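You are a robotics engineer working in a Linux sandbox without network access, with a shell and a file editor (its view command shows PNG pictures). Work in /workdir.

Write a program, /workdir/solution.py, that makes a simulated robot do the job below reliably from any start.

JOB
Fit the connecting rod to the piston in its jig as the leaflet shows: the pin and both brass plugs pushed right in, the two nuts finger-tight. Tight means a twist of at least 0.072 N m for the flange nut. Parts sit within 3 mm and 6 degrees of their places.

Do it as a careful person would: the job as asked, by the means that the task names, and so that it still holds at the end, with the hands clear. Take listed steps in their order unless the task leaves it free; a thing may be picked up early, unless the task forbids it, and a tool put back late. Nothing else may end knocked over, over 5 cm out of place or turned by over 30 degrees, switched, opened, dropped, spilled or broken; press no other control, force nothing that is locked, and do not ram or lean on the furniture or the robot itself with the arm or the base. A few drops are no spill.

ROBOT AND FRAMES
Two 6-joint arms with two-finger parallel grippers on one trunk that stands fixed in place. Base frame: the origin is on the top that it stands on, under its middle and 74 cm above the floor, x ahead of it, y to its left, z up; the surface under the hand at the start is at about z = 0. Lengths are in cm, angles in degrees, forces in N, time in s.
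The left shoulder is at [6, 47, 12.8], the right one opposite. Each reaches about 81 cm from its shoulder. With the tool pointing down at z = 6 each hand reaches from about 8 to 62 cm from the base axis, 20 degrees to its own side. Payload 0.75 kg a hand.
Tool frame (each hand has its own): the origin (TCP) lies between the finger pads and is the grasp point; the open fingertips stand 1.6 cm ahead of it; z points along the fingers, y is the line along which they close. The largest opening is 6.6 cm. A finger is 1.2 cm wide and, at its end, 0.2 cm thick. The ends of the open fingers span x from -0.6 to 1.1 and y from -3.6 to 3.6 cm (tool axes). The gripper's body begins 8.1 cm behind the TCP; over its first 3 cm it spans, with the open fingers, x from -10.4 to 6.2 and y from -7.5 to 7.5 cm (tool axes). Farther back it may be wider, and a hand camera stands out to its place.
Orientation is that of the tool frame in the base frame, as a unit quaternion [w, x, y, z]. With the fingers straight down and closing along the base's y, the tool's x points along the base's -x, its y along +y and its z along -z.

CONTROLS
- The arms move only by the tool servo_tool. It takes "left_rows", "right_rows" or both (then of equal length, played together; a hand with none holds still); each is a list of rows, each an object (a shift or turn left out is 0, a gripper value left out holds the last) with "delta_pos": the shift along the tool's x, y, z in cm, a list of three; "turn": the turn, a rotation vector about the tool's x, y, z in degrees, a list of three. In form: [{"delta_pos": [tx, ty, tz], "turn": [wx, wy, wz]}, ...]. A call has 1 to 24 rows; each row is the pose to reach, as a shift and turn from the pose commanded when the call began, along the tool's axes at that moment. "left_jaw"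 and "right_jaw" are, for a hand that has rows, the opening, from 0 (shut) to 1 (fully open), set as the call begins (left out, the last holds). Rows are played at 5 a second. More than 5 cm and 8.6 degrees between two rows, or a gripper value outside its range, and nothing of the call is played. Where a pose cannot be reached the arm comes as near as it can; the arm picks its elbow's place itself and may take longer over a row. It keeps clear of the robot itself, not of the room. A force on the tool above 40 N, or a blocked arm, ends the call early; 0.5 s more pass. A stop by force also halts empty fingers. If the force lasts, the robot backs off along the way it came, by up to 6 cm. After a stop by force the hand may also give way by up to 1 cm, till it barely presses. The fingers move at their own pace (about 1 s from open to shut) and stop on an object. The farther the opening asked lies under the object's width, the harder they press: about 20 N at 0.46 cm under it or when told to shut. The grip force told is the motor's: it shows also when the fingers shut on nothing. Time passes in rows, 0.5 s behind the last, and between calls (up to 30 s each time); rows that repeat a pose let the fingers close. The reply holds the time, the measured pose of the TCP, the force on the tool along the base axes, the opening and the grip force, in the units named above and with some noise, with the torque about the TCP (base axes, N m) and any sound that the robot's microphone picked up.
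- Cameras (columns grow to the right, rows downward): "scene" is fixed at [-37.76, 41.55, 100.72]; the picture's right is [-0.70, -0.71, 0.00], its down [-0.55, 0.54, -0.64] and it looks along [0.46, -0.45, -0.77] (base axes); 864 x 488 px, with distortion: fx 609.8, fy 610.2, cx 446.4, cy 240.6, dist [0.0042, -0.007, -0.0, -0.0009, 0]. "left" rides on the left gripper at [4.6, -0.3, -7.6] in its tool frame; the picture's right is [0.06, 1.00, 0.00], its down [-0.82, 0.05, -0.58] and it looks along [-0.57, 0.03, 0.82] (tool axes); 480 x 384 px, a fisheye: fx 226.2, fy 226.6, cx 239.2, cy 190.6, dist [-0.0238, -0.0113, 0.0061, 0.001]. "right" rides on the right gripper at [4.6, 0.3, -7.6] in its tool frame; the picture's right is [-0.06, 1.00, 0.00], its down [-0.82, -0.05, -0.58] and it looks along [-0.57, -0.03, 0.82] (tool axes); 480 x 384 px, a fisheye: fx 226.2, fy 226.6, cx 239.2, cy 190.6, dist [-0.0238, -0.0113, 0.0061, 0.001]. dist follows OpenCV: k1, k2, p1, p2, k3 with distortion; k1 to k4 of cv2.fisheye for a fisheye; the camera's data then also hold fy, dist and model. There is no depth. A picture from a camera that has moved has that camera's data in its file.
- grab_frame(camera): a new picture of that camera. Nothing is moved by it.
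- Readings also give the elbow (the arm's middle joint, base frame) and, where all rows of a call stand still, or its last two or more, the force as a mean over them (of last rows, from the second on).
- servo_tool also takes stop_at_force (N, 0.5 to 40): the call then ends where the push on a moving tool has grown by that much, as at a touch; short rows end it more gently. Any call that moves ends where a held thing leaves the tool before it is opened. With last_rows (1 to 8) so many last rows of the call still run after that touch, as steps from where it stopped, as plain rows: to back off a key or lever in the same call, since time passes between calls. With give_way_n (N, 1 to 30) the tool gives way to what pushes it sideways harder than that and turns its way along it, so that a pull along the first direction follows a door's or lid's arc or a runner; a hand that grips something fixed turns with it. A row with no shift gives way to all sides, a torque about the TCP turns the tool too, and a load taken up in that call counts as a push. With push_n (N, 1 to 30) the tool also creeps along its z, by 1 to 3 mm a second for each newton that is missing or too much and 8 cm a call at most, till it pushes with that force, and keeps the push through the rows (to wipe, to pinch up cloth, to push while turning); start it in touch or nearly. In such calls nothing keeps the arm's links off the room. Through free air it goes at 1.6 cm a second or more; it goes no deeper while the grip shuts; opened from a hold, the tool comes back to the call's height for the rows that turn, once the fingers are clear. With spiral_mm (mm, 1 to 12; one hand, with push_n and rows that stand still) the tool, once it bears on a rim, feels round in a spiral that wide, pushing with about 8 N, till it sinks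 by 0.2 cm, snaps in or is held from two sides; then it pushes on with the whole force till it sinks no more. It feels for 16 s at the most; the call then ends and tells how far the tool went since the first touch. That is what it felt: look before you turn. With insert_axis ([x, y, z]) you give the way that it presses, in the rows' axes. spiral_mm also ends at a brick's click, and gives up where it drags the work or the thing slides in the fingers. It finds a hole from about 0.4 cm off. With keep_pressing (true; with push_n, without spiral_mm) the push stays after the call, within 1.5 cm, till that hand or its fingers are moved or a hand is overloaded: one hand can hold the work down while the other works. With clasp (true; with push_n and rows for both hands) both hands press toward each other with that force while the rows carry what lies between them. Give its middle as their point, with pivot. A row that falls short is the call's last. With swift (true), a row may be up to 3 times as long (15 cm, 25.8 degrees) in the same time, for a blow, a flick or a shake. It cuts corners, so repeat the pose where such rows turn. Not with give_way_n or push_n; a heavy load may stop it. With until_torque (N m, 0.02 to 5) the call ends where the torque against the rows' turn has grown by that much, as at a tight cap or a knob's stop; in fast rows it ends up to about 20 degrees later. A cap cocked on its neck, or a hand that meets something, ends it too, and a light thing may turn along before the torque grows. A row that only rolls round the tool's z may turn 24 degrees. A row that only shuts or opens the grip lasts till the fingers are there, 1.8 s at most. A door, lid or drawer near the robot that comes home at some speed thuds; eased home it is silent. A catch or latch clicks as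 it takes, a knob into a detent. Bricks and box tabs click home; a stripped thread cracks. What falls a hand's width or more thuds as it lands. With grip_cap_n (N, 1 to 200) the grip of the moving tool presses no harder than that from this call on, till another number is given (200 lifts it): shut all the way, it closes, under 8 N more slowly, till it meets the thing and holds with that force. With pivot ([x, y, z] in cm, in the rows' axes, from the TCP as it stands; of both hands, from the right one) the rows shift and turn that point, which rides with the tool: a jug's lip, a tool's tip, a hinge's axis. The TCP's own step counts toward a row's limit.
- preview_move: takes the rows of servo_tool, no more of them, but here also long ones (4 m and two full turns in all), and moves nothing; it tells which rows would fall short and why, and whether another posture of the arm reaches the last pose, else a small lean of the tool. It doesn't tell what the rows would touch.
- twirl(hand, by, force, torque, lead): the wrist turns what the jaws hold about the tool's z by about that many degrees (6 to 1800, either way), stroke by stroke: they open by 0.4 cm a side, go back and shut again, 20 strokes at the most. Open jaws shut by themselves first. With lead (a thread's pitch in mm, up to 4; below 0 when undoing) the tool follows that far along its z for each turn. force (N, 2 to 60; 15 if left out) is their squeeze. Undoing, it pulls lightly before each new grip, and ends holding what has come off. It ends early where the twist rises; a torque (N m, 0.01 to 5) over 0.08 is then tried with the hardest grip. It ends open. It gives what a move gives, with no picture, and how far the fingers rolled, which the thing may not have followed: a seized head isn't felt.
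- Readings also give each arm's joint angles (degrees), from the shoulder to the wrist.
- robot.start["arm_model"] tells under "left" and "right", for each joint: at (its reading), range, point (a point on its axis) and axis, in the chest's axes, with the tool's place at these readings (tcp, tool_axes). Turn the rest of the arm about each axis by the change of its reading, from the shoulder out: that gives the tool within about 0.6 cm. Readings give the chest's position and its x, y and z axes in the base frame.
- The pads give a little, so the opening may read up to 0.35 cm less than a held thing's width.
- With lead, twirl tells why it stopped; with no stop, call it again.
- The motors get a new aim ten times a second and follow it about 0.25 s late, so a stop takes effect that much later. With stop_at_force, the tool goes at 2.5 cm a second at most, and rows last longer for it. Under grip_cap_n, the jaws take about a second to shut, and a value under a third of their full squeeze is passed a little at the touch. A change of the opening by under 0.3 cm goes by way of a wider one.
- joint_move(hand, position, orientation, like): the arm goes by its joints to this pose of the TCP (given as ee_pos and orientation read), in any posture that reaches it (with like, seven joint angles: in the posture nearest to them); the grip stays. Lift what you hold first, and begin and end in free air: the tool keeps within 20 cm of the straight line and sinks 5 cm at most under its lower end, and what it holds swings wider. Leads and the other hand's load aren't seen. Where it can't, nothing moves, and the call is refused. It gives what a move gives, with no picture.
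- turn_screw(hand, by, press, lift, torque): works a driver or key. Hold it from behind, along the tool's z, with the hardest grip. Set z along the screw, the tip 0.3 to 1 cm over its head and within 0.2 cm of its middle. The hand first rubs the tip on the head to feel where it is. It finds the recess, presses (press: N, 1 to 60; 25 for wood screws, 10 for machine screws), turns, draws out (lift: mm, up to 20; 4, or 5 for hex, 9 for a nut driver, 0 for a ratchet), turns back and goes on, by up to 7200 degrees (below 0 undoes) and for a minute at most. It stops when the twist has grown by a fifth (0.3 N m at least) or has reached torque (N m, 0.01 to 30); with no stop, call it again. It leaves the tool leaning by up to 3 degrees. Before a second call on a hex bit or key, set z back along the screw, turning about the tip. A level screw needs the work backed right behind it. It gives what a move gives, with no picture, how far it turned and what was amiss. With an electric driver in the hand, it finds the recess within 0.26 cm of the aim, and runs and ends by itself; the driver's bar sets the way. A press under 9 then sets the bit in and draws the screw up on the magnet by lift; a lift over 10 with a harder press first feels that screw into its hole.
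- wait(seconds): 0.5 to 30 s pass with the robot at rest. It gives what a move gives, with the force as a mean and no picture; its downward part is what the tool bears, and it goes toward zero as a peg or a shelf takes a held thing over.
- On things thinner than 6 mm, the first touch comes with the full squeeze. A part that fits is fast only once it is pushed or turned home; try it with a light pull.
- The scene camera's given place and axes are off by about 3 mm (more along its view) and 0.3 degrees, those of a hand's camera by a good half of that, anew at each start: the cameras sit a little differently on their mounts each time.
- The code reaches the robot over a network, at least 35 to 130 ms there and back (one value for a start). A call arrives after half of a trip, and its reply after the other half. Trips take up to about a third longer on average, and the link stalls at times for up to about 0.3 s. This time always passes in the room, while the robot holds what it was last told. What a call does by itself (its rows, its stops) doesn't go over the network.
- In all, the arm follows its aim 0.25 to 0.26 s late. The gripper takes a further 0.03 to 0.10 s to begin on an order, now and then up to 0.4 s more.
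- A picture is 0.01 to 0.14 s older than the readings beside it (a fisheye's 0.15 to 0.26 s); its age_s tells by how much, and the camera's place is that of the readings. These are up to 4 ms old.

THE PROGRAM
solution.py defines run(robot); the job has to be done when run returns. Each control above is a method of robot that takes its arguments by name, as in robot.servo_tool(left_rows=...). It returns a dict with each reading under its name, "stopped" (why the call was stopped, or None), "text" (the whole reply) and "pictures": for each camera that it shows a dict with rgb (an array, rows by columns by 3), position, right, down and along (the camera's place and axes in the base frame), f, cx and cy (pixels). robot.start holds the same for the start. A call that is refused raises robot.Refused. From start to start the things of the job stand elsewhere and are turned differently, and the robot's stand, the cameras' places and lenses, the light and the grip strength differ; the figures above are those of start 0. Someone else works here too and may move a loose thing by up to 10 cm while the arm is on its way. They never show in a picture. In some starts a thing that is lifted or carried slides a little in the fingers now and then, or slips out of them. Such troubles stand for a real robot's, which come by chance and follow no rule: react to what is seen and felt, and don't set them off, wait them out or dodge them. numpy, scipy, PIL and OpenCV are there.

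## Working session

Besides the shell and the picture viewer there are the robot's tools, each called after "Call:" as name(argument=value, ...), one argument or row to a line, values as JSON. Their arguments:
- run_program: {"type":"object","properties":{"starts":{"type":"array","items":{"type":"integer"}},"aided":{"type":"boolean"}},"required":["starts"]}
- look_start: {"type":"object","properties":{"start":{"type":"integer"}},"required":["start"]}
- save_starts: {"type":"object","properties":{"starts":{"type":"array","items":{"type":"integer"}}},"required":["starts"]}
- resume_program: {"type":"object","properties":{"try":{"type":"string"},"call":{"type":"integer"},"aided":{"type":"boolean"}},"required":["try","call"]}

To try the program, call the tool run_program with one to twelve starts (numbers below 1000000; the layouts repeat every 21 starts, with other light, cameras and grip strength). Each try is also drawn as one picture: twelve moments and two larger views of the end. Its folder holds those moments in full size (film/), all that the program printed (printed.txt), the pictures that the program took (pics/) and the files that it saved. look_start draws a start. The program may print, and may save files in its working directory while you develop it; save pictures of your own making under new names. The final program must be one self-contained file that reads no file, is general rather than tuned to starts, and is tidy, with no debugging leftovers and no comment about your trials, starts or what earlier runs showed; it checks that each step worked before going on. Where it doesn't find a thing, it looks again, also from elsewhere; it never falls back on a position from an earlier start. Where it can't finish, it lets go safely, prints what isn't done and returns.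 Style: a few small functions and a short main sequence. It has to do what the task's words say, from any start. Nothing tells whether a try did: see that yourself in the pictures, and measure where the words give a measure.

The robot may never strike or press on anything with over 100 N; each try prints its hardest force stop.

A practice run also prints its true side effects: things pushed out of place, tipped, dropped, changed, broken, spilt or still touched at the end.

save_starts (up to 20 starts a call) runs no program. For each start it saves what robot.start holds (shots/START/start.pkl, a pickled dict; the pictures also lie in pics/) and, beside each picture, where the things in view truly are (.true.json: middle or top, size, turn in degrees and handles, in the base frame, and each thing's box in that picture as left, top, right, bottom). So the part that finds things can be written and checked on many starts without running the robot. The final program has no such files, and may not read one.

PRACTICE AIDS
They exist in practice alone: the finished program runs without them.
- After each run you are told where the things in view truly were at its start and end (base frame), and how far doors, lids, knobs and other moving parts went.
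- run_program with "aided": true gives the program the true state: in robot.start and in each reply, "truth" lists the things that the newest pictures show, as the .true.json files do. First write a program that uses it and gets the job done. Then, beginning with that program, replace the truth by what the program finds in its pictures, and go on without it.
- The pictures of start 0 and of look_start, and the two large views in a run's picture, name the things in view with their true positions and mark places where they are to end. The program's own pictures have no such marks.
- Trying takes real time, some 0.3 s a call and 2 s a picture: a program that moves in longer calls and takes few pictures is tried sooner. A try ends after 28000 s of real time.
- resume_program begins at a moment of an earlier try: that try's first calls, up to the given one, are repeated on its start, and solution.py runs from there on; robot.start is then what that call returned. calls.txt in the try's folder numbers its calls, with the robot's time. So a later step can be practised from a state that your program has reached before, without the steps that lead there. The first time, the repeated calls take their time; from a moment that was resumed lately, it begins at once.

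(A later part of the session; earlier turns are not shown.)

```bash
cd /workdir; cat offline.py dev.py tmp/driver.py t_46.py; cat src/d_arm.py
```

```text
from asm import *
import pickle,time
from sheet import sheet
np.set_printoptions(precision=2,suppress=True,linewidth=170)
class Fake:
    def __init__(s,r): s.start=r
def load(path):
    out,truth=pickle.load(open(path,'rb')); arms={n:Arm(Fake(out[0][1]),n) for n in('left','right')}; pics=[]
    for n,r,p,tag in out:
        if n=='scene': continue
        arms[n].reply=r; pic=Picture(p,arms[n]); pic.tag=tag; pics.append(pic)
    return arms,pics,truth
def draw(p,uvs,scale=3,box=None,flip=True):
    im=cv2.resize(p.rgb[:,:,::-1],None,fx=scale,fy=scale,interpolation=cv2.INTER_CUBIC)
    for uv,col in zip(uvs,[(0,0,255),(255,255,0),(0,255,255),(255,0,255)]*5):
        for u,v in uv: cv2.circle(im,(int(((u+.5)*scale-.5)*8),int(((v+.5)*scale-.5)*8)),6,col,-1,cv2.LINE_AA,3)
    if box is not None: b=np.maximum((np.array(box)*scale).astype(int),0); im=im[b[1]:b[3],b[0]:b[2]]
    return np.ascontiguousarray(im[::-1,::-1]) if flip else im
def closeup(p,uvs,size=400,pad=8):
    uv=np.vstack(uvs)
    if not len(uv): return draw(p,[],size/480)
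    c=(uv.max(0)+uv.min(0))/2; h=(uv.max(0)-uv.min(0)).max()/2+pad
    return draw(p,uvs,size/2/h,[c[0]-h,c[1]-h,c[0]+h,c[1]+h])
TRUTH=pickle.load(open('/workdir/truth.pkl','rb'))
import json,glob
def run_pictures(run):
    """Pictures rebuilt from a run folder"""
    class R: pass
    arms={}; pics=[]
    for n in('left','right'):
        a=Arm.__new__(Arm); a.name=n; a.side=1 if n=='left' else -1; a.shoulder=at(6,47*a.side,12.79); a.mount=MOUNTS[n]; a.error=np.zeros(12); arms[n]=a
    for f in sorted(glob.glob(f'/workdir/runs/{run}/pics/*.json')):
        n=f.split('_')[-1][:-5]
        if n not in arms: continue
        d=json.load(open(f)); d['rgb']=cv2.imread(f[:-5]+'.png')[:,:,::-1].copy(); C=np.eye(4); C[:3]=np.array([d['right'],d['down'],d['along'],d['position']]).T
        T=C@inv(MOUNTS[n]); x,y,z,w=Rotation.from_matrix(T[:3,:3]).as_quat(); a=arms[n]
        a.reply={n+'_orientation':[w,x,y,z],n+'_ee_pos':T[:3,3],n+'_gripper_width':6.58}; p=Picture(d,a); p.file=f; pics.append(p)
    return list(arms.values()),pics
def station(s):
    st,out,truth=pickle.load(open(glob.glob(f'/workdir/runs/02[56]_start{21+s}/out.pkl')[0],'rb')); st.fitted=0; [a.__dict__.setdefault("trail",[]) for a in st.arms]; st.set_known(); return st,out,truth
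def put_arm(a,T):
    a.sent=a.shoulder@forward(a.joints_for(T)); x,y,z,w=Rotation.from_matrix(a.sent[:3,:3]).as_quat(); a.reply=dict(a.reply); a.reply[a.name+'_orientation']=[w,x,y,z]; a.reply[a.name+'_ee_pos']=a.sent[:3,3]
def checkpoint(run,k):
    n,st,done=pickle.load(open(f'/workdir/runs/{run}/cp{k}.pkl','rb')); st.set_known(); return st
def pictures_of(run,calls,st,gap=6.58):
    """Pictures of some calls, with the calibrated arms of a station"""
    grabs=[int(l.split()[0]) for l in open(f'/workdir/runs/{run}/calls.txt') if 'grab_frame' in l]
    files=sorted([f for f in glob.glob(f'/workdir/runs/{run}/pics/*.json') if not f.split('/')[-1].startswith('000_')],key=lambda f:int(f.split('/')[-1].split('_')[0]))
    assert len(files)==len(grabs),(len(files),len(grabs)); pics=[]
    for c in calls:
        f=files[grabs.index(c)]; n=f.split('_')[-1][:-5]
        d=json.load(open(f)); d['rgb']=cv2.imread(f[:-5]+'.png')[:,:,::-1].copy(); C=np.eye(4); C[:3]=np.array([d['right'],d['down'],d['along'],d['position']]).T
        T=C@inv(MOUNTS[n]); x,y,z,w=Rotation.from_matrix(T[:3,:3]).as_quat(); a=st.arms[n=='right']
        a.reply={n+'_orientation':[w,x,y,z],n+'_ee_pos':T[:3,3],n+'_gripper_width':gap}; p=Picture(d,a); p.file=f; pics.append(p)
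    return pics
import sys; sys.path.insert(0,'/workdir')
import os; os.environ['OMP_NUM_THREADS']=os.environ['OPENBLAS_NUM_THREADS']='1'
import asm,pickle,time,traceback
from asm import *
np.set_printoptions(precision=2,suppress=True,linewidth=250)
NAMES={'connecting rod':'connecting rod','pin':'gudgeon pin','plug':'pin plug','rod shell':'rod shell','mandrel':'setting mandrel','rod cap':'rod cap','nut':'flange nut'}
TRACE=None
class Log:
    """wraps the robot: counts calls, logs to log.txt"""
    def __init__(s,robot,first=0):
        s.r=robot; s.start=robot.start; s.n=first; s.f=open('log.txt','w',buffering=1); s.Refused=robot.Refused; s.t=0; s.truth={}; s.fresh={}; s.station=None; s.npic=0; s.keep=[]; s.shots=[]; s.kf=open('keep.pkl','wb')
        asm.note=s.note; s.see(robot.start)
    def note(s,*a):
        a=list(a)
        if a[0] in('in hand','examine','last look','pushed','believed','inserted') and s.fresh:
            a+=['TRUE',s.tell(NAMES[a[1]])]
            if a[0]=='pushed': a+=[s.tell('gudgeon pin'),s.tell('piston')]
        if a[0]=='jig offset' and s.station.load and s.fresh:
            l=s.station.load; m=apply(l.arm.tool@l.pose,(l.part.shape.points.max(0)+l.part.shape.points.min(0))/2)+s.offset()-a[2]
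            t=[t['centre'] for t in s.fresh.get(NAMES[l.part.name],[])]
            if t: a+=['ERR',min([m-x for x in t],key=norm)]
        if a[0]=='piston': a+=[s.tell('piston')]
        if a[0] in('in hand','pushed','examine','last look'): s.keep.append((s.n,a[0],a[1],s.shots[-(2 if a[0]=='examine' else 1):],s.station.load and s.station.load.pose,s.fresh)); pickle.dump(s.keep[-1],s.kf); s.keep.pop(); s.kf.flush()
        print(f'[{s.n} {s.t:.0f}s]',*[round(float(x),2) if isinstance(x,(float,np.floating)) else x for x in a],file=s.f)
    def offset(s): return np.r_[np.array(s.truth['piston'][0]['centre'][:2])-s.station.jig[:2,3],0]
    def tell(s,n): return [(t['centre'],t['yaw'],t['tilt']) for t in s.fresh.get(n,[])]
    def see(s,r):
        if r.get('truth'):
            d={}
            for t in r['truth']: d.setdefault(t['name'],[]).append(t)
            s.truth.update(d); s.fresh=d
    def __getattr__(s,k):
        if k.startswith('__'): raise AttributeError(k)
        def call(**kw):
            s.n+=1
            try: r=getattr(s.r,k)(**kw)
            except s.Refused as e: s.note('!! REFUSED',str(e)[:300]); raise
            s.t=r.get('time_s',s.t); s.see(r)
            if k=='grab_frame' and s.station and kw['camera']!='scene':
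                a=s.station.arms[kw['camera']=='right']; s.shots=s.shots[-2:]+[(a.name,a.joints,a.gap,r['pictures'][a.name])]
            if k!='grab_frame':
                ex=[l[:200] for l in r['text'].split('\n') if not l.strip().startswith(('left_','right_','chest','time_s','stops so')) and 'joints allow' not in l]
                ex=[l for l in ex if 'stops so far' not in l]
                if ex or r['stopped']: s.note('!!',k,ex)
                if TRACE and TRACE(s):
                    s.n+=1; s.fresh={}; s.see(s.r.grab_frame(camera='scene')); a=s.station.busy
                    print('   trace',*[f"{n[-4:]} {t['centre']} {t['yaw']}" for n in('pin plug','gudgeon pin','connecting rod','piston') for t in s.fresh.get(n,[])],a and r[a.name+'_force'],a and r[a.name+'_torque'],file=s.f)
            return r
        return call
    def show(s,*names):
        s.fresh={}; s.grab_frame(camera='scene')
        for n in names: s.note('TRUTH',n,s.tell(n))
def state(a): return f"{a.name} p{a.tool[:3,3]} aim{a.aim[:3,3]-a.tool[:3,3]} gap {a.gap} grip {a.reply[a.name+'_grip_force']} F{a.reply.get(a.name+'_mean force',a.reply[a.name+'_force'])} T{a.reply[a.name+'_torque']}"
def drive(robot,resume=None):
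    """Runs asm.run with logging and a checkpoint after each part; resume=(run folder, number of parts done)"""
    log=Log(robot); done=[]; install=asm.install; init=Station.__init__; old=None
    if resume:
        n,old,olddone=pickle.load(open(f'/workdir/runs/{resume[0]}/cp{resume[1]}.pkl','rb')); log.n=n
    def new_init(st,r):
        init(st,r); log.station=st
        if old:
            st.__dict__.update({k:v for k,v in old.__dict__.items() if k!='refused'}); st.set_known(); st.holder=getattr(old,'holder',getattr(old,'holder_pose',None)); st.leads=[(ROD,st.holder[:3,3])]*(not olddone); st.unfitted=[ROD,PIN,PLUG,PLUG,SHELL,MANDREL,CAP,NUT,NUT][len(olddone):]
            for a in st.arms: a.robot=r
    Station.__init__=new_init
    if old:
        real={k:getattr(Station,k) for k in('survey','calibrate','find_holder')}
        for k in real: setattr(Station,k,lambda st:None)
    def checkpoint(st):
        keep=st.room; st.room=None
        for a in st.arms: a.robot=None
        pickle.dump((log.n,st,done),open(f'cp{len(done)}.pkl','wb')); st.room=keep
        for a in st.arms: a.robot=log
        log.note('CHECKPOINT',len(done),'cpu',time.process_time())
    def new_install(st,part,*a,**k):
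        if old and len(done)<len(olddone): done.append(olddone[len(done)]); return done[-1]
        if old:
            for key,f in real.items(): setattr(Station,key,f)
        if not done: log.note('cal',[x.error for x in st.arms],six(st.jig)); checkpoint(st)
        log.note('=== STEP',part.name); T=install(st,part,*a,**k); done.append(T); checkpoint(st); return T
    asm.install=new_install
    big=asm.big_end
    asm.big_end=lambda st: st.jig if old and len(done)<len(olddone) else big(st)
    push=asm.push_home
    asm.push_home=lambda *a: True if old and len(done)<len(olddone) else push(*a)
    try: asm.run(log)
    except BaseException: log.note('CRASH',traceback.format_exc()); raise
    log.note('END')
import sys; sys.path.insert(0,'/workdir')
from dev import drive
def run(robot): drive(robot)
from t_hand import *
for run,cp,calls,part,place in (('038_start46',4,[414,416,418],SHELL,[19.5,-15,1]),('038_start49',7,[503,505,507],NUT,[8.3,-2.8,1])):
    st=checkpoint(run,cp)
    pics=pictures_of(run,calls,st)
    merit,T=recognise(pics,part,np.array(place)); print(merit,six(T))
    room=st.room_about(pics,part,T); print('floor',room.floor)
    seats=top_seats(st.jig@at(z=SPLIT),2.2,.5)
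    P=Planner(st,part,seats); t=time.time(); print(P.choose(room,T,3)[:2],time.time()-t); t=time.time()
    for c,a,g,tool,s in P.fetch(room,T)[:6]: print(round(c,1),a.name,round(g.width,2),tool[:3,2],tool[:3,1],apply(tool,TIP),round(room.cost(a,tool),1),round(a.strain(tool),1),best_seat(st,a,g.pose,s)[0],best_seat(st,a,g.pose,s)[1].pose[:3,3])
    print(time.time()-t)
# ---------------------------------------------------------------- arms

LOWEST, HIGHEST = np.array([-170, -100, 24, -165, 10, -170]), np.array([170, 67, 176, 165, 123, 170])
UPPER_ARM, FOREARM, HAND, OPEN = np.hypot(6, 30), 30.0, 19.97, 6.6
UNDERSIDE = lattice(13, 33, -3.3, 3.3, -3.3, -3.3, 2.5)
RUN_UP = np.array([0.9, 1.5, 1.1, 0.8, 0.8, 0.8])
MOUNTS = {"left": pose([4.6, -0.3, -7.6, -28.05, -26.51, 83.67]), "right": pose([4.6, 0.3, -7.6, -26.87, -28.5, 90.25])}


def forward(q):
    """The tool's pose seen from the shoulder."""
    return (Rz(q[0]) @ Ry(q[1]) @ at(6, 0, 30) @ Ry(q[2] - 90) @ at(FOREARM)
            @ Rx(q[3]) @ Ry(q[4]) @ Rx(q[5]) @ at(HAND) @ Ry(90))


def inverse(T):
    """The joint angles for a tool pose seen from the shoulder; the arm is stretched if it is too far."""
    x, y, z = T[:3, 3] - HAND * T[:3, 2]
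    d = np.clip(norm([x, y, z]), 2, UPPER_ARM + FOREARM - 1e-6)
    waist, rise = heading((x, y)), heading((np.hypot(x, y), z))
    upper = rise + np.degrees(np.arccos((UPPER_ARM ** 2 + d * d - FOREARM ** 2) / (2 * UPPER_ARM * d)))
    fore = rise - np.degrees(np.arccos((FOREARM ** 2 + d * d - UPPER_ARM ** 2) / (2 * FOREARM * d)))
    shoulder = heading((6, 30)) - upper
    M = Ry(fore) @ Rz(-waist) @ T @ Ry(-90)
    return np.array([waist, shoulder, 90 - fore - shoulder, heading((-M[2, 0], M[1, 0])),
                     np.degrees(np.arccos(np.clip(M[0, 0], -1, 1))), heading((M[0, 2], M[0, 1]))])


class Arm:
    """One arm, moved in true poses: its readings are corrected by what it has seen of the jig."""

    def __init__(self, robot, name):
        self.robot, self.name, self.side = robot, name, 1 if name == "left" else -1
        self.shoulder, self.mount = at(6, 47 * self.side, 12.79), MOUNTS[name]
        self.error, self.shunned, self.trail = np.zeros(12), [], []
        self.reply = robot.start
        self.sent = self.reading

    @property
    def reading(self):
        w, x, y, z = self.reply[self.name + "_orientation"]
        return pose([*self.reply[self.name + "_ee_pos"], *Rotation.from_quat([x, y, z, w]).as_rotvec(degrees=True)])

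    @property
    def joints(self):
        return inverse(inv(self.shoulder) @ self.reading)

    @property
    def gap(self):
        return self.reply[self.name + "_gripper_width"]

    @property
    def force(self):
        return np.array(self.reply[self.name + "_force"])

    @property
    def tool(self):
        return self.tool_at(self.joints)

    def tool_at(self, q):
        return self.shoulder @ pose(self.error[6:]) @ forward(q + self.error[:6])

    def joints_for(self, T):
        return inverse(inv(self.shoulder @ pose(self.error[6:])) @ T) - self.error[:6]

    def body(self, T, points):
        """Where some points of the hand lie with the tool at T, and the underside of the forearm."""
        q = self.joints_for(T)
        forearm = self.shoulder @ Rz(q[0]) @ Ry(q[1]) @ at(6, 0, 30) @ Ry(q[2] - 90)
        return np.vstack([apply(T, points), apply(forearm, UNDERSIDE)])

    def drawn_in(self, T):
        """The pose with the arm raised and drawn in, its waist and wrist being turned as for T."""
        q = self.joints_for(T)
        return self.tool_at(np.array([q[0], -19, 91, 0, 109, q[5]]))

    def outward(self, T):
        """A level step away from the arm's own foot: 1 long for a pose close to it, 0 for one clear of it."""
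        offset = (T - self.shoulder)[:3, 3] * [1, 1, 0]
        return unit(offset) * np.clip((15.5 - norm(offset)) / 2, 0, 1)

    def strain(self, T):
        """How near a pose is to the arm's limits, or to a pose that has failed; infinite where it is out of reach."""
        q, wrist = self.joints_for(T), (T[:3, 3] - HAND * T[:3, 2] - self.shoulder[:3, 3])[:2]
        slack = np.minimum(q - LOWEST, HIGHEST - q)
        if slack.min() < 0 or norm(wrist) < 13:
            return np.inf
        failures = sum(norm((T - S)[:3] * [8, 8, 8, 1]) < 2.5 for S in self.shunned)
        across_trunk = 0.4 * max(-self.side * T[1, 3] - 10, 0) + 3 * max(-wrist[0], 0) * (abs(wrist[1]) > 42)
        return (np.maximum([15, 15, 20, 15, 12, 15] - slack, 0) ** 2).sum() / 50 + across_trunk + 20 * failures

    @property
    def aim(self):
        """The true pose that the last command stands for."""
        return self.tool_at(inverse(inv(self.shoulder) @ self.sent))

    def play(self, steps, gap=None, **options):
        """Play shifts and turns from the last command as rows. Tells whether a twist that was waited for has come."""
        if gap is not None:
            options[self.name + "_jaw"] = float(np.clip(gap / OPEN, 0, 1))
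        options[self.name + "_rows"] = [{"delta_pos": list(d[:3]), "turn": list(d[3:])} for d in steps]
        try:
            self.reply = self.robot.servo_tool(**options)
        except self.robot.Refused as refusal:
            raise Trouble(f"a move of the {self.name} arm was refused") from refusal
        done = not self.reply["stopped"] and "out of reach" not in self.reply["text"]
        self.sent = self.sent @ pose(steps[-1]) if done else self.reading
        if not done and "until_torque" not in options:
            raise Trouble(f"the {self.name} arm was stopped: {self.reply['stopped'] or 'out of reach'}")
        return not done

    def follow(self, path, gap=None, **options):
        commands = [self.sent] + [self.shoulder @ forward(self.joints_for(T)) for T in path]
        rows = [T for a, b in zip(commands, commands[1:]) for T in line(a, b, 4.8)]
        return any(self.play([six(inv(self.sent) @ T) for T in rows[first:first + 24]], gap, **options)
                   for first in range(0, len(rows), 24))

    def roll(self, angle, **options):
        angles = [*np.linspace(0, angle, int(abs(angle) / 22) + 2)[1:], angle]
        return self.play([[0, 0, 0, 0, 0, float(a)] for a in angles], **options)

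    def move(self, T, step=3.0, hold=1, **options):
        return self.follow(line(self.aim, T, step) + [T] * hold, **options)

    def swing(self, start, end):
        """Poses from start to end along which every joint turns evenly."""
        a, b = self.joints_for(start), self.joints_for(end)
        coarse = [self.tool_at(q) for q in np.linspace(a, b, 9)]
        steps = np.array([six(inv(A) @ B) for A, B in zip(coarse, coarse[1:])])
        count = int(8 * max(norm(steps[:, :3], axis=1).max() / 4, norm(steps[:, 3:], axis=1).max() / 8)) + 1
        return [self.tool_at(q) for q in np.linspace(a, b, count + 1)[1:]]

    def settle(self, T, point, way, tolerance=0.07, tries=5):
        """Come precisely to T, judged at a point of the tool, ready to go on along a way.

        Friction leaves each joint short of its aim, but alike after a like run-up: the miss is learned and made up for.
        """
        aim, centre = T, at(*point)
        trend = self.joints_for(at(*way) @ T) - self.joints_for(T)
        run_up = np.clip(1.2 * trend, -5, 5) + np.sign(trend) * RUN_UP
        for attempt in range(tries):
            q = self.joints_for(aim)
            path = [self.tool_at(q - run_up * part) for part in (1, 1, 0.7, 0.4, 0.2, 0.08, 0, 0, 0)]
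            self.follow(line(self.aim, path[0]) + path[1:])
            miss = six(inv(self.tool @ centre) @ T @ centre)
            shift = T[:3, :3] @ miss[:3]
            note("settle", shift, miss[3:], self.force)
            if -unit(shift) @ self.force > 15 or attempt and shift[2] < -1.1:
                raise Trouble(f"the {self.name} arm rests on something")
            if norm(np.cross(shift, way)) < tolerance and abs(shift @ way) < 0.25 and norm(miss[3:]) < 0.8:
                return
            aim = aim @ centre @ pose(miss * (0.7 if attempt else 1)) @ inv(centre)

    def advance(self, T, point, way, force=9):
        """Go straight on in small steps till a point of the tool is as far along the way as at T, or meets a force.

        Gives the distance that is still missing.
        """
        start, origin = self.aim, apply(self.tool, point)
        distance, asked, done, push = (apply(T, point) - origin) @ way, 0, 0, 0
        while distance - done > 0.06 and push < force and asked - done < 1.6:
            asked += np.clip(0.6 * (distance - done), 0.1, 0.55 if push < 5 else 0.25)
            self.move(at(*(asked * way)) @ start, 0.3)
            done, push = (apply(self.tool, point) - origin) @ way, -way @ self.force
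            note("advance", asked, apply(T, point) - apply(self.tool, point), self.force.tolist())
        return distance - done

    def grip(self, gap, **options):
        self.follow([self.aim] * 3, gap, **options)

    def look(self):
        return Picture(self.robot.grab_frame(camera=self.name)["pictures"][self.name], self)
```

```bash
cd /workdir; ls runs/040_start70; grep -nE "TROUBLE|!!|STEP|CHECKPOINT|look for|spot|in hand|last look|choose" runs/040_start70/log.txt | awk -F: '$1>0' | tail -90 | cut -c1-260; cat runs/040_start70/printed.txt
```

```text
calls.txt
cp0.pkl
cp1.pkl
cp2.pkl
cp3.pkl
cp4.pkl
cp5.pkl
cp6.pkl
cp7.pkl
cp8.pkl
film
film.png
keep.pkl
log.txt
pics
printed.txt
solution.py
202:[188 374s] last look plug 0.32 [0.01 0.02 0.  ] [-0.22  0.37  0.17] TRUE [([11.9, 9.5, 0.7], 33.0, 20), ([16.0, 1.9, 7.2], 90.0, 8)]
213:[200 391s] in hand plug 1.41 1.15 0.49 [-0.07 -0.01 -0.18] TRUE [([11.6, 10.3, 5.0], 32.0, 18), ([16.0, 1.9, 7.2], 90.0, 8)]
215:[204 401s] in hand plug 1.42 1.15 0.53 [-0.05  0.08 -1.  ] TRUE [([35.0, 2.6, 3.5], -180.0, 20), ([16.0, 1.9, 7.2], 90.0, 8)]
225:[214 416s] look for plug [35.27  2.44  0.82]
230:[220 429s] spot plug 0.68 0.37 0.21 [35.42  2.45  0.76 -0.23 19.85  1.21]
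231:[220 429s] choose plug 0.0 ('right', 0, False, False)
234:[224 445s] last look plug 0.32 [-0.2   0.07 -0.01] [-0.02 -0.39 -0.82] TRUE [([35.2, 2.7, 0.7], -179.0, 20), ([16.0, 1.9, 7.2], 90.0, 8)]
245:[236 463s] in hand plug 1.45 1.15 0.48 [-0.01  0.01 -0.96] TRUE [([35.1, 2.2, 4.1], 177.0, 19), ([16.0, 1.9, 7.2], 90.0, 8)]
247:[239 470s] in hand plug 1.45 1.15 0.45 [-0.01  0.02  0.56] TRUE [([16.2, -5.3, 7.0], -91.0, 12), ([16.0, 1.9, 7.2], 90.0, 8)]
258:[249 484s] in hand plug 1.45 1.15 0.44 [-0.01  0.01 -0.06] TRUE [([16.0, -4.9, 6.9], -91.0, 13), ([16.0, 2.2, 7.2], 90.0, 8)]
288:[275 523s] CHECKPOINT 4 cpu 86.99
309:[293 559s] === STEP rod shell
310:[293 559s] look for rod shell [26.75 10.25  0.  ]
315:[301 586s] spot rod shell 0.69 0.43 0 [  26.85   10.3     1.65   -0.05   -0.06 -155.18]
316:[301 586s] choose rod shell 0.01 ('left', 0, False, False)
318:[303 595s] last look rod shell 0.45 [-0.02  0.01 -0.01] [ 0.02  0.1  -0.11] TRUE [([26.5, 10.5, 0.8], 25.0, 0)]
327:[313 609s] in hand rod shell 1.8 1.15 0.54 [-0.1   0.11 -1.66] TRUE [([26.1, 11.2, 5.0], 24.0, 2)]
329:[316 617s] in hand rod shell 1.8 1.15 0.56 [ 0.06 -0.04 -1.73] TRUE [([16.3, -0.3, 18.4], -89.0, 2)]
346:[333 649s] CHECKPOINT 5 cpu 105.24
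351:[337 660s] === STEP mandrel
352:[337 660s] look for mandrel [ 22.5 -12.    0. ]
358:[345 685s] spot mandrel 0.71 0.4 0 [ 22.31 -11.81   1.73  -0.42   0.04 163.56]
359:[345 685s] choose mandrel 4.0 ('right', 0, False, False)
361:[347 692s] last look mandrel 0.44 [-0.07  0.01  0.05] [0.18 0.43 0.39] TRUE [([22.1, -11.7, 1.7], -16.0, 0)]
370:[357 706s] in hand mandrel 2.73 1.15 0.38 [-0.01  0.03  0.79] TRUE [([21.8, -12.2, 6.1], -16.0, 2)]
372:[361 721s] in hand mandrel 2.73 1.15 0.42 [-0.05  0.01  0.73] TRUE [([16.3, 0.3, 19.3], -90.0, 21)]
391:[379 747s] CHECKPOINT 6 cpu 118.75
396:[383 755s] === STEP rod cap
397:[383 755s] look for rod cap [  3.25 -15.75   0.  ]
402:[390 775s] spot rod cap 0.42 0.1 0 [   0.86   -5.65    3.45   17.4  -118.24 -118.41]
403:[390 775s] spot rod cap 0.39 0.36 0 [  3.31 -15.7   -0.03  -0.09  -0.17 139.38]
404:[390 775s] choose rod cap 0.0 ('right', 0, False, False)
406:[392 787s] last look rod cap 0.41 [ 0.03 -0.05 -0.03] [ 0.09 -0.35 -0.07] TRUE [([3.1, -15.6, 1.1], 140.0, 0)]
416:[403 801s] in hand rod cap 1.9 1.15 0.56 [-0.03  0.03 -0.64] TRUE [([3.2, -16.3, 5.5], 139.0, 2)]
418:[406 810s] in hand rod cap 1.9 1.15 0.54 [-0.01 -0.02  0.49] TRUE [([15.9, 0.3, 22.4], -91.0, 2)]
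438:[425 838s] CHECKPOINT 7 cpu 136.75
443:[429 846s] === STEP nut
444:[429 846s] look for nut [ 14.5 -26.5   0. ]
449:[436 866s] spot nut 0.47 0.37 0.22 [ 14.54 -26.5    0.02   0.06  -0.11 -27.85]
450:[436 866s] choose nut 0.35 ('right', 0, False, False)
452:[439 878s] last look nut 0.38 [-0.04  0.03 -0.  ] [-0.06 -0.13 -0.13] TRUE [([14.3, -26.4, 0.5], -1.0, 0), ([3.2, -30.9, 1.7], 64.0, 0)]
462:[450 892s] in hand nut 1.21 1.15 0.51 [-0.12  0.01  0.76] TRUE [([14.1, -27.0, 5.5], 3.0, 1), ([3.2, -30.9, 1.7], 64.0, 0)]
464:[451 896s] !! servo_tool ['stopped in row 9 (right hand): the held thing left the tool; the commanded pose is now the measured one']
465:[451 896s] TROUBLE nut the right arm was stopped: stopped in row 9 (right hand): the held thing left the tool; the commanded pose is now the measured one
466:[453 899s] look for nut [ 13.95 -11.77  18.3 ]
471:[459 913s] spot nut 0.45 0.2 0.14 [ 16.96 -24.27   0.72 -78.04  87.64 102.08]
472:[459 913s] spot nut 0.13 0.2 0.13 [ 17.03 -24.18   0.87 -78.1   87.63 102.12]
473:[459 913s] spot nut 1 0.01 0.01 [ 12.69  -9.38   2.93 101.72  97.3  -40.33]
474:[459 913s] look for nut [ 17.03 -24.18   0.87]
479:[466 940s] spot nut 0.55 0.34 0.19 [ 17.05 -24.26   0.75 -80.03  86.69 103.28]
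480:[466 940s] choose nut 17.99 ('right', 12, False, array([ 14.5 , -11.5 ,   0.25,   4.31,  16.08,  89.44]))
482:[468 950s] last look nut 0.34 [-0.05  0.13 -0.02] [0.02 0.02 0.29] TRUE [([16.6, -23.7, 0.7], -152.0, 94), ([3.2, -30.9, 1.7], 64.0, 0)]
492:[479 964s] in hand nut 1.4 1.15 0.54 [-0.11  0.07  3.31] TRUE [([16.7, -24.3, 5.5], -151.0, 96), ([3.2, -30.9, 1.7], 64.0, 0)]
494:[480 969s] !! servo_tool ['stopped in row 3 (right hand): the held thing left the tool; the commanded pose is now the measured one']
495:[480 969s] TROUBLE nut the right arm was stopped: stopped in row 3 (right hand): the held thing left the tool; the commanded pose is now the measured one
496:[482 972s] look for nut [ 16.85 -24.34   5.63]
501:[489 991s] spot nut 1 0.02 0.02 [  18.42  -25.14    1.79   21.99 -160.18  -18.94]
502:[489 991s] look for nut [  3.5  -31.25   0.  ]
507:[495 1017s] !! servo_tool ["right hand out of reach, approached as far as the arm can: row 7 (row 7: the arm would meet the robot's body; short by 0.2 cm and 6.0 degrees)"]
508:[495 1017s] spot nut 0.43 0.36 0.28 [  3.37 -31.05   1.16   0.04  -0.18  94.38]
509:[495 1017s] choose nut 16.65 ('right', 0, False, False)
511:[497 1023s] last look nut 0.33 [ 0.07  0.05 -0.01] [ 0.42 -0.21 -0.67] TRUE [([-0.3, -47.8, 0.5], -67.0, 0), ([3.2, -30.9, 1.7], 64.0, 0)]
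520:[507 1037s] in hand nut 1.21 1.15 0.5 [-0.01  0.02 -1.37] TRUE [([-0.3, -47.8, 0.5], -67.0, 0), ([3.2, -31.4, 6.8], 64.0, 1)]
522:[510 1042s] in hand nut 1.21 1.15 0.48 [-0.08  0.04  0.78] TRUE [([-0.3, -47.8, 0.5], -67.0, 0), ([13.3, 0.5, 22.0], 150.0, 2)]
566:[570 1156s] !! servo_tool ['stopped in row 3 (right hand): the torque grew by the amount asked; the commanded pose is now the measured one']
573:[580 1171s] !! servo_tool ['stopped in row 4 (right hand): the torque grew by the amount asked; the commanded pose is now the measured one']
579:[586 1180s] CHECKPOINT 8 cpu 192.12
584:[590 1189s] === STEP nut
585:[590 1189s] look for nut [19.    2.75  0.  ]
591:[597 1208s] spot nut 1 0.08 0.07 [ 18.06   2.73   0.57 -37.57  98.54  75.09]
592:[597 1208s] look for nut [18.5  -6.75  0.  ]
598:[606 1233s] spot nut 1 0.05 0.07 [  20.14   -6.      0.47  -11.15  -20.83 -117.05]
599:[606 1233s] look for nut [13.75  6.    0.  ]
604:[614 1260s] spot nut 0.17 0.11 0.1 [ 20.02  -1.24  -0.27 -18.65   6.33 141.65]
605:[614 1260s] spot nut 1 0.06 0.06 [ 14.84   5.78   1.44 164.31  73.37  -0.03]
617:[632 1289s] look for nut [13.75 15.    0.  ]
623:[640 1317s] spot nut 1 0.06 0.05 [ 11.78  13.7    1.14  38.98 117.33   7.1 ]
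624:[640 1317s] look for nut [53.   -9.25  0.  ]
626:[640 1317s] look for nut [20.   -7.25  0.  ]
632:[649 1343s] spot nut 1 0.1 0.1 [21.81 -5.65  0.37  5.24  1.14 54.42]
633:[649 1343s] look for nut [14.   -6.75  0.  ]
638:[655 1358s] spot nut 1 0.06 0.05 [  12.74   -5.93    0.86  -43.62 -174.63    0.01]
650:[673 1385s] look for nut [ 54.25 -47.     0.  ]
655:[680 1406s] spot nut 1 0.07 0.05 [ 52.97 -44.43   1.41 102.86  75.   -17.14]
656:[680 1406s] look for nut [ 13.75 -15.25   0.  ]
661:[687 1429s] spot nut 1 0.0 0.0 [ 12.59 -15.94   1.91  26.4  103.86  -0.78]
662:[687 1429s] look for nut [20.  -1.5  0. ]
667:[694 1449s] spot nut 1 0.07 0.06 [  20.19   -1.47    1.05 -109.31   70.27  119.14]
668:[694 1449s] look for nut [20.    6.75  0.  ]
674:[701 1469s] spot nut 1 0.08 0.1 [ 21.48   6.18   0.49  53.61  18.91 -36.25]
Stopped because the nut is not to be found. Not done: nut
```

```bash
cd /workdir; grep -nE "TROUBLE|!!|STEP|CHECKPOINT|look for|spot|in hand|last look|choose" runs/040_start84/log.txt | tail -60 | cut -c1-260; cat src/c_pictures.py
```

```text
214:[199 413s] choose plug 2.57 ('left', 0, False, False)
216:[201 421s] last look plug 0.32 [ 0.06 -0.03 -0.  ] [-0.3  -0.04  0.37] TRUE [([10.4, 4.2, 0.7], 95.0, 22), ([11.6, 32.6, 0.7], 94.0, 160)]
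227:[213 438s] in hand plug 1.45 1.15 0.49 [-0.02  0.03 -0.11] TRUE [([10.5, 4.8, 5.0], 95.0, 22), ([11.6, 32.6, 0.7], 94.0, 160)]
229:[216 442s] in hand plug 1.45 1.15 0.53 [-0.    0.04 -0.94] TRUE [([16.3, 0.9, 6.4], 91.0, 33), ([11.6, 32.6, 0.7], 94.0, 160)]
261:[244 484s] CHECKPOINT 3 cpu 89.27
262:[244 484s] === STEP plug
263:[244 484s] look for plug [ 20.   -43.25   0.  ]
269:[253 512s] spot plug 0.61 0.27 0.4 [ 19.92 -43.4    0.86  29.89 -86.41  29.87]
270:[253 512s] spot plug 1 0.27 0.4 [ 20.03 -43.27   1.    21.99 -73.5   38.87]
271:[253 512s] look for plug [11.25 32.75  0.  ]
277:[260 540s] spot plug 0.72 0.32 0.2 [ 11.29  32.56   0.57  14.8   15.97 -84.73]
278:[260 540s] choose plug 21.36 ('left', 32, False, array([ 42.5,  -4.5,   0.8, 160. ,   0. ,   0. ]))
280:[263 559s] last look plug 0.36 [-0.01 -0.04 -0.  ] [-0.07  0.04 -1.42] TRUE [([16.1, -3.2, 7.2], 88.0, 35), ([11.6, 32.6, 0.7], 94.0, 160)]
289:[273 573s] in hand plug 0.74 1 0.48 [-0.02 -0.08  7.91] TRUE [([16.1, -3.2, 7.2], 88.0, 35), ([11.2, 32.7, 5.7], 93.0, 160)]
290:[273 573s] TROUBLE plug the plug is not held so that it can be fitted
292:[277 585s] in hand plug 0.74 1.15 0.53 [0.01 0.05 0.14] TRUE [([16.1, -3.2, 7.2], 88.0, 35), ([32.3, -7.7, 2.8], -121.0, 143)]
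302:[287 602s] look for plug [31.97 -8.24  0.9 ]
308:[295 628s] spot plug 0.73 0.33 0.22 [ 32.    -7.79   0.86 -10.69  18.02  60.73]
309:[295 628s] choose plug 15.48 ('right', 2, False, array([  7.5 , -15.  ,   0.68,   5.24,  19.54, -29.69]))
311:[297 642s] last look plug 0.3 [-0.05 -0.04 -0.02] [ 0.13 -0.1  -1.13] TRUE [([16.1, -3.2, 7.2], 88.0, 35), ([32.3, -7.8, 0.7], -119.0, 143)]
321:[308 657s] in hand plug 1.45 1.15 0.38 [-0.02  0.1  -0.54] TRUE [([16.1, -3.2, 7.2], 88.0, 35), ([32.2, -8.3, 4.7], -120.0, 142)]
323:[312 666s] in hand plug 1.45 1.15 0.37 [-0.04  0.11 -0.51] TRUE [([16.1, -3.2, 7.2], 88.0, 35), ([8.1, -15.0, 3.1], 150.0, 142)]
333:[322 680s] look for plug [  7.23 -14.9    0.78]
338:[329 706s] spot plug 0.7 0.32 0.17 [  7.47 -14.83   0.8    5.66  19.32 -32.26]
339:[329 706s] choose plug 0.0 ('right', 0, False, False)
341:[331 712s] last look plug 0.3 [ 0.01 -0.02 -0.01] [-0.19 -0.28 -1.02] TRUE [([16.1, -3.2, 7.2], 88.0, 35), ([7.8, -14.8, 0.7], 146.0, 154)]
351:[342 727s] in hand plug 1.42 1.15 0.48 [-0.05  0.05 -2.17] TRUE [([16.1, -3.2, 7.2], 88.0, 35), ([7.8, -15.4, 5.3], 145.0, 155)]
353:[346 736s] in hand plug 1.42 1.15 0.39 [-0.01  0.06 -0.87] TRUE [([16.1, -3.2, 7.2], 88.0, 35), ([16.3, -10.5, 6.8], -91.0, 138)]
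380:[369 768s] CHECKPOINT 4 cpu 149.43
401:[387 806s] === STEP rod shell
402:[387 806s] look for rod shell [17.   7.5  0. ]
407:[393 824s] spot rod shell 0.67 0.44 0 [ 17.2    7.39   1.63  -0.03  -0.04 -55.72]
408:[393 824s] choose rod shell 3.88 ('left', 1, False, False)
410:[396 839s] last look rod shell 0.43 [ 0.05 -0.02 -0.01] [-0.11 -0.12 -0.03] TRUE [([17.4, 7.5, 0.8], 124.0, 0)]
420:[407 856s] in hand rod shell 1.83 1.15 0.6 [-0.07  0.08 -0.44] TRUE [([17.4, 7.8, 5.2], 124.0, 1)]
422:[408 859s] !! servo_tool ['heard: thud', 'stopped in row 10 (left hand): the held thing left the tool; the commanded pose is now the measured one']
423:[408 859s] TROUBLE rod shell the left arm was stopped: stopped in row 10 (left hand): the held thing left the tool; the commanded pose is now the measured one
424:[410 862s] look for rod shell [14.43  2.2  27.12]
429:[416 873s] spot rod shell 1 0.03 0 [ 14.72   0.82   2.73  51.7  -37.29 -64.35]
430:[416 873s] look for rod shell [ 18.25 -36.5    0.  ]
436:[425 902s] spot rod shell 0.15 0.09 0 [ 17.21 -34.89   1.42   0.07   0.09  -6.64]
437:[425 902s] spot rod shell 0.14 0.08 0 [ 17.1  -35.     1.92  -0.18  -0.13 178.86]
438:[425 902s] spot rod shell 0.13 0.09 0 [ 16.27 -34.95   1.95  -0.07  -0.17 174.34]
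439:[425 902s] spot rod shell 1 0.08 0 [  17.22  -35.18    1.76   -4.98 -179.91    0.05]
451:[443 932s] look for rod shell [ 18.  -36.5   0. ]
456:[449 952s] spot rod shell 0.14 0.13 0 [ 16.31 -34.98   1.94  -0.1   -0.16 176.41]
457:[449 952s] spot rod shell 0.14 0.11 0 [  18.89  -34.79    1.06   28.44 -177.72    0.  ]
458:[449 952s] spot rod shell 0.13 0.13 0 [ 16.31 -34.98   1.93   0.1   -0.07  -3.51]
459:[449 952s] spot rod shell 0.13 0.11 0 [  18.89  -34.79    1.1  -177.75  -28.37    0.02]
460:[449 952s] spot rod shell 1 0.09 0 [ 17.14 -35.41   1.63 -95.35  79.84  62.24]
461:[449 952s] look for rod shell [ 40.75 -57.5    0.  ]
465:[454 975s] spot rod shell 0.23 0.09 0 [ 40.79 -44.24   1.28   1.08  89.45 154.93]
466:[454 975s] spot rod shell 0.16 0.12 0 [ 38.92 -45.46   2.77   6.13  86.4  149.69]
467:[454 975s] spot rod shell 0.12 0.14 0 [ 37.46 -48.51   0.96 177.91  27.24  -0.09]
468:[454 975s] spot rod shell 0.12 0.07 0 [  42.5   -47.75    0.67    3.24 -179.97    0.  ]
469:[454 975s] spot rod shell 1 0.04 0 [  40.93  -55.98   -0.48 -113.17  103.38    3.6 ]
470:[454 975s] look for rod shell [ 37.46 -48.51   0.96]
484:[474 1004s] look for rod shell [ 18.25 -36.5    0.  ]
489:[482 1035s] spot rod shell 0.16 0.09 0 [ 17.   -35.09   1.81  43.9  -22.93  -4.81]
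490:[482 1035s] spot rod shell 1 0.08 0 [ 17.24 -35.7    2.82  60.01  -3.17  -5.57]
# ---------------------------------------------------------------- pictures

SWEEP = 32


class Picture:
    """A hand camera's picture. Its place follows the arm's calibration as that improves."""

    def __init__(self, data, arm):
        self.rgb, self.arm, self.joints, self.gap = data["rgb"], arm, arm.joints, arm.gap
        self.focal, self.centre = np.array([data["f"], data["fy"]]), np.array([data["cx"], data["cy"]])
        self.lens = [*data["dist"][::-1], 1]

    @property
    def tool(self):
        return self.arm.tool_at(self.joints)

    @property
    def camera(self):
        return self.tool @ self.arm.mount

    def project(self, X):
        """The pixels of points given in the camera's frame."""
        r = np.hypot(X[..., :1], X[..., 1:2]) + 1e-9
        angle = np.arctan2(r, X[..., 2:])
        return self.centre + self.focal * X[..., :2] * angle * np.polyval(self.lens, angle ** 2) / r

    def pixels(self, points):
        return self.project(apply(inv(self.camera), points))

    def inside(self, pixels):
        return (abs(pixels - self.centre) < [232, 184]).all(-1) & (norm(pixels - self.centre, axis=-1) < 232)

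    def outline(self, shape, T, others=()):
        """The visible edge points of a shape at T: their indices, pixels, normals and lengths."""
        to_camera = inv(self.camera)
        X, eye = apply(to_camera @ T, shape.points), (inv(T) @ self.camera)[:3, 3] - shape.points
        left, right, pixels = (shape.left * eye).sum(1) > 0, (shape.right * eye).sum(1) > 0, self.project(X)
        i = np.flatnonzero(((left != right) | (left & shape.sharp)) & self.inside(pixels))
        screens = [apply(to_camera @ T, shape.faces), *moved(inv(self.arm.mount), finger_solids(self.gap)),
                   *moved(to_camera, others)]
        i = i[~hidden(X[i], np.vstack(screens))]
        step = 100 * (self.project(X[i] + 0.01 * shape.along[i] @ (to_camera @ T)[:3, :3].T) - pixels[i])
        return i, pixels[i], unit(step)[:, ::-1] * [-1, 1], np.minimum(norm(step, axis=1), 4)

    def silhouette(self, shape, T):
        mask = np.zeros(self.rgb.shape[:2], np.uint8)
        for corners in np.round(16 * self.pixels(apply(T, shape.faces))).astype(np.int32):
            cv2.fillConvexPoly(mask, corners, 1, shift=4)
        return mask

    @lru_cache(maxsize=4)
    def tones(self):
        """Redness, blueness and brightness against those of the green bench; NaN where the fingers are."""
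        clear = cv2.circle(np.zeros(self.rgb.shape[:2], np.uint8), self.centre.astype(int), 226, 1, -1)
        for solid in moved(inv(self.arm.mount), finger_solids(self.gap)):
            rim = np.linspace(solid, np.roll(solid, 1, 1), 5).reshape(-1, 3)
            cv2.fillConvexPoly(clear, cv2.convexHull(self.project(rim).astype(np.int32)), 0)
        red, green, blue = cv2.split(np.log(cv2.GaussianBlur(self.rgb.astype(np.float32), (0, 0), 0.7) + 4))
        tones = np.dstack([red - green, blue - green, green])
        tones[cv2.erode(clear, np.ones((3, 3))) == 0] = np.nan
        bench = tones[(tones[..., 0] + tones[..., 1] < -0.2) & (green > 3.7)]
        return tones - np.median(bench, 0) if len(bench) else tones

    def sample(self, image, points):
        """The values of an image of this picture's size at rows of points."""
        return cv2.remap(image, np.float32(self.pixels(points)), None, cv2.INTER_NEAREST, borderValue=[np.nan] * 3)

    @lru_cache(maxsize=4)
    def gradients(self):
        smooth = cv2.GaussianBlur(self.rgb.astype(np.float32), (0, 0), 0.6)
        return cv2.Sobel(smooth, -1, 1, 0, scale=1 / 8), cv2.Sobel(smooth, -1, 0, 1, scale=1 / 8)

    def edges_near(self, pixels, normals, reach):
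        """The nearest strong edge along each normal, and the trust in it (0 to 1)."""
        offsets = np.arange(-reach - 0.5, reach + 0.6, 0.5)
        spots = (pixels[:, None] + offsets[:, None] * normals[:, None]).astype(np.float32)
        gx, gy = (cv2.remap(g, spots, None, cv2.INTER_CUBIC) for g in self.gradients())
        nx, ny = normals.T[:, :, None, None]
        g = np.maximum(norm(gx * nx + gy * ny, axis=2) - 0.7 * norm(gy * nx - gx * ny, axis=2), 0)
        peak = (g[:, 1:-1] > g[:, :-2]) & (g[:, 1:-1] >= g[:, 2:]) & (g[:, 1:-1] > 1.5)
        j = (peak * np.sqrt(g[:, 1:-1]) * np.exp(-(offsets[1:-1] / reach) ** 2)).argmax(1)
        rows = np.arange(len(j))
        a, b, c, found = g[rows, j], g[rows, j + 1], g[rows, j + 2], peak[rows, j]
        shift = offsets[j + 1] + found * 0.25 * (a - c) / np.minimum(a - 2 * b + c, -1e-6)
        return pixels + shift[:, None] * normals, found * b / (b + 5)

    @lru_cache(maxsize=3)
    def edge_fields(self):
        """The strength of edges (0 to 1) across each of eight directions."""
        gx, gy = self.gradients()
        strengths = [np.maximum(norm(gx * c + gy * s, axis=2) - norm(gy * c - gx * s, axis=2), 0)
                     for c, s, _ in np.float32(circle(1, sides=16)[:8])]
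        return np.array([np.pad(cv2.GaussianBlur(g / (g + 5), (0, 0), 1), SWEEP) for g in strengths])

    def votes(self, shape, T, shifts, others):
        """How much of a shape's outline meets edges after each of some shifts, and how long that outline is.

        For many shifts the outline is taken to keep its form.
        """
        i, pixels, normals, lengths = self.outline(shape, T, others)
        directions = np.round(np.arctan2(normals[:, 1], normals[:, 0]) * 8 / np.pi).astype(int) % 8
        fields, size = self.edge_fields(), 2 * SWEEP + 1
        if len(shifts) < 600:
            spots = np.clip(self.pixels(apply(T, shape.points[i]) + shifts[:, None]), 0, [479, 383])
            u, v = spots.round().astype(int).T + SWEEP
            return lengths @ fields[directions[:, None], v, u], lengths.sum()
        votes = np.zeros((size, size), np.float32)
        for k, (u, v), length in zip(directions, pixels.round().astype(int), np.float32(lengths)):
            votes += length * fields[k][v:v + size, u:u + size]
        middle = apply(T, shape.points.mean(0))
        u, v = np.clip(self.pixels(middle + shifts) - self.pixels(middle), -SWEEP, SWEEP).round().astype(int).T
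        return votes[v + SWEEP, u + SWEEP], lengths.sum()


def hidden(X, faces):
    """Which points lie behind a triangle, all in a camera's frame."""
    a, b, c = np.moveaxis(faces, 1, 0)
    normal = np.cross(b - a, c - a)
    depth = (normal * a).sum(1)
    a, b, c, normal, depth = (v[depth < -1e-9] for v in (a, b, c, normal, depth))
    X = X - 0.06 * unit(X)
    return ((X @ np.cross(a, b).T <= 0) & (X @ np.cross(b, c).T <= 0) & (X @ np.cross(c, a).T <= 0)
            & (X @ normal.T < depth)).any(1)


def search(pictures, shape, poses, shifts, others=()):
    """Each pose, shifted to where the shape's outline best meets the pictures' edges; the best come first."""
    results = []
    for T in poses:
        votes, lengths = zip(*[picture.votes(shape, T, shifts, others) for picture in pictures])
        scores = sum(votes) / (sum(lengths) + 30)
        results.append((scores.max(), at(*shifts[scores.argmax()]) @ T))
    return [T for _, T in sorted(results, key=RANK, reverse=True)]


def robust_step(residuals, x, spread, scale):
    """Refine x against pixel residuals and a prior about zero; also gives the information on x."""
    r = residuals(x)
    J = np.array([residuals(x + d) - r for d in 1e-4 * np.eye(len(x))]).T / 1e-4
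    prior, step = np.diag(1 / np.square(spread)), np.zeros(len(x))
    for _ in range(6):
        weighted = J.T / (1 + ((r + J @ step) / scale) ** 2)
        step = -np.linalg.solve(weighted @ J + prior, weighted @ r + prior @ x)
    return x + step, weighted @ J


def fit(pictures, shape, T, spread, reaches=(6, 4, 3, 2, 2), others=(), axes=None):
    """Lay a shape's outline on the pictures' edges, starting at T and free by spread along its own or given axes.

    Gives the pose, how well the outline is borne out (0 to 1) and the information on the pose.
    """
    frame = T.copy()
    frame[:3, :3] = (T if axes is None else axes)[:3, :3]
    rest = inv(frame) @ T
    x, score, information = np.zeros(6), 0, np.zeros((6, 6))
    for reach in reaches:
        matches, support, total = [], 0, 30
        for picture in pictures:
            i, pixels, normals, lengths = picture.outline(shape, frame @ pose(x) @ rest, others)
            if len(i):
                found, trust = picture.edges_near(pixels, normals, reach)
                weights = normals * np.sqrt(lengths * trust / 2)[:, None]
                matches.append((picture, inv(picture.camera) @ frame, apply(rest, shape.points[i]), found, weights))
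                support += lengths * trust @ np.exp(-((found - pixels) ** 2).sum(1) / 1.5)
                total += lengths.sum()
        if not matches:
            break
        score = support / total
        x, information = robust_step(lambda x: np.concatenate([
            ((picture.project(apply(seen @ pose(x), points)) - found) * weights).sum(1)
            for picture, seen, points, found, weights in matches]), x, spread, reach / 5)
    return frame @ pose(x) @ rest, score, information


def find_mount(pictures):
    """Where the camera really sits on the hand, from the outline of the open fingers."""
    first = pictures[0]
    corners = np.array([[-2.17, 0.55, -4], [-0.17, 0, 1.6], [0.8, 0, 1.6], [0.8, 0.22, 1.6], [1.92, 2.63, -4]])
    corners[:, 1] += np.mean([picture.gap for picture in pictures]) / 2
    runs = [(0, np.linspace(0.02, 0.95, 24)), (1, np.linspace(0.15, 0.85, 10)), (3, np.linspace(0.03, 0.6, 16))]
    points = np.array([[corners[i] + (corners[i + 1] - corners[i]) * (t + dt) for i, ts in runs for t in ts]
                       for dt in (0, 0.001)])
    points = np.concatenate([points, points * [1, -1, 1]], 1)

    def pixels(x):
        return first.project(apply(inv(first.arm.mount @ pose(x)), points))

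    x = np.zeros(6)
    for reach in (12, 8, 6, 4, 3, 2, 2):
        here, ahead = pixels(x)
        normals = unit(ahead - here)[:, ::-1] * [-1, 1]
        found, trust = map(np.array, zip(*[picture.edges_near(here, normals, reach) for picture in pictures]))
        weights = np.sqrt(trust / len(pictures))
        x, _ = robust_step(lambda x: (weights * ((pixels(x)[0] - found) * normals).sum(-1)).ravel(),
                           x, [0.15] * 3 + [0.2] * 3, reach / 4)
    return first.arm.mount @ pose(x)
```

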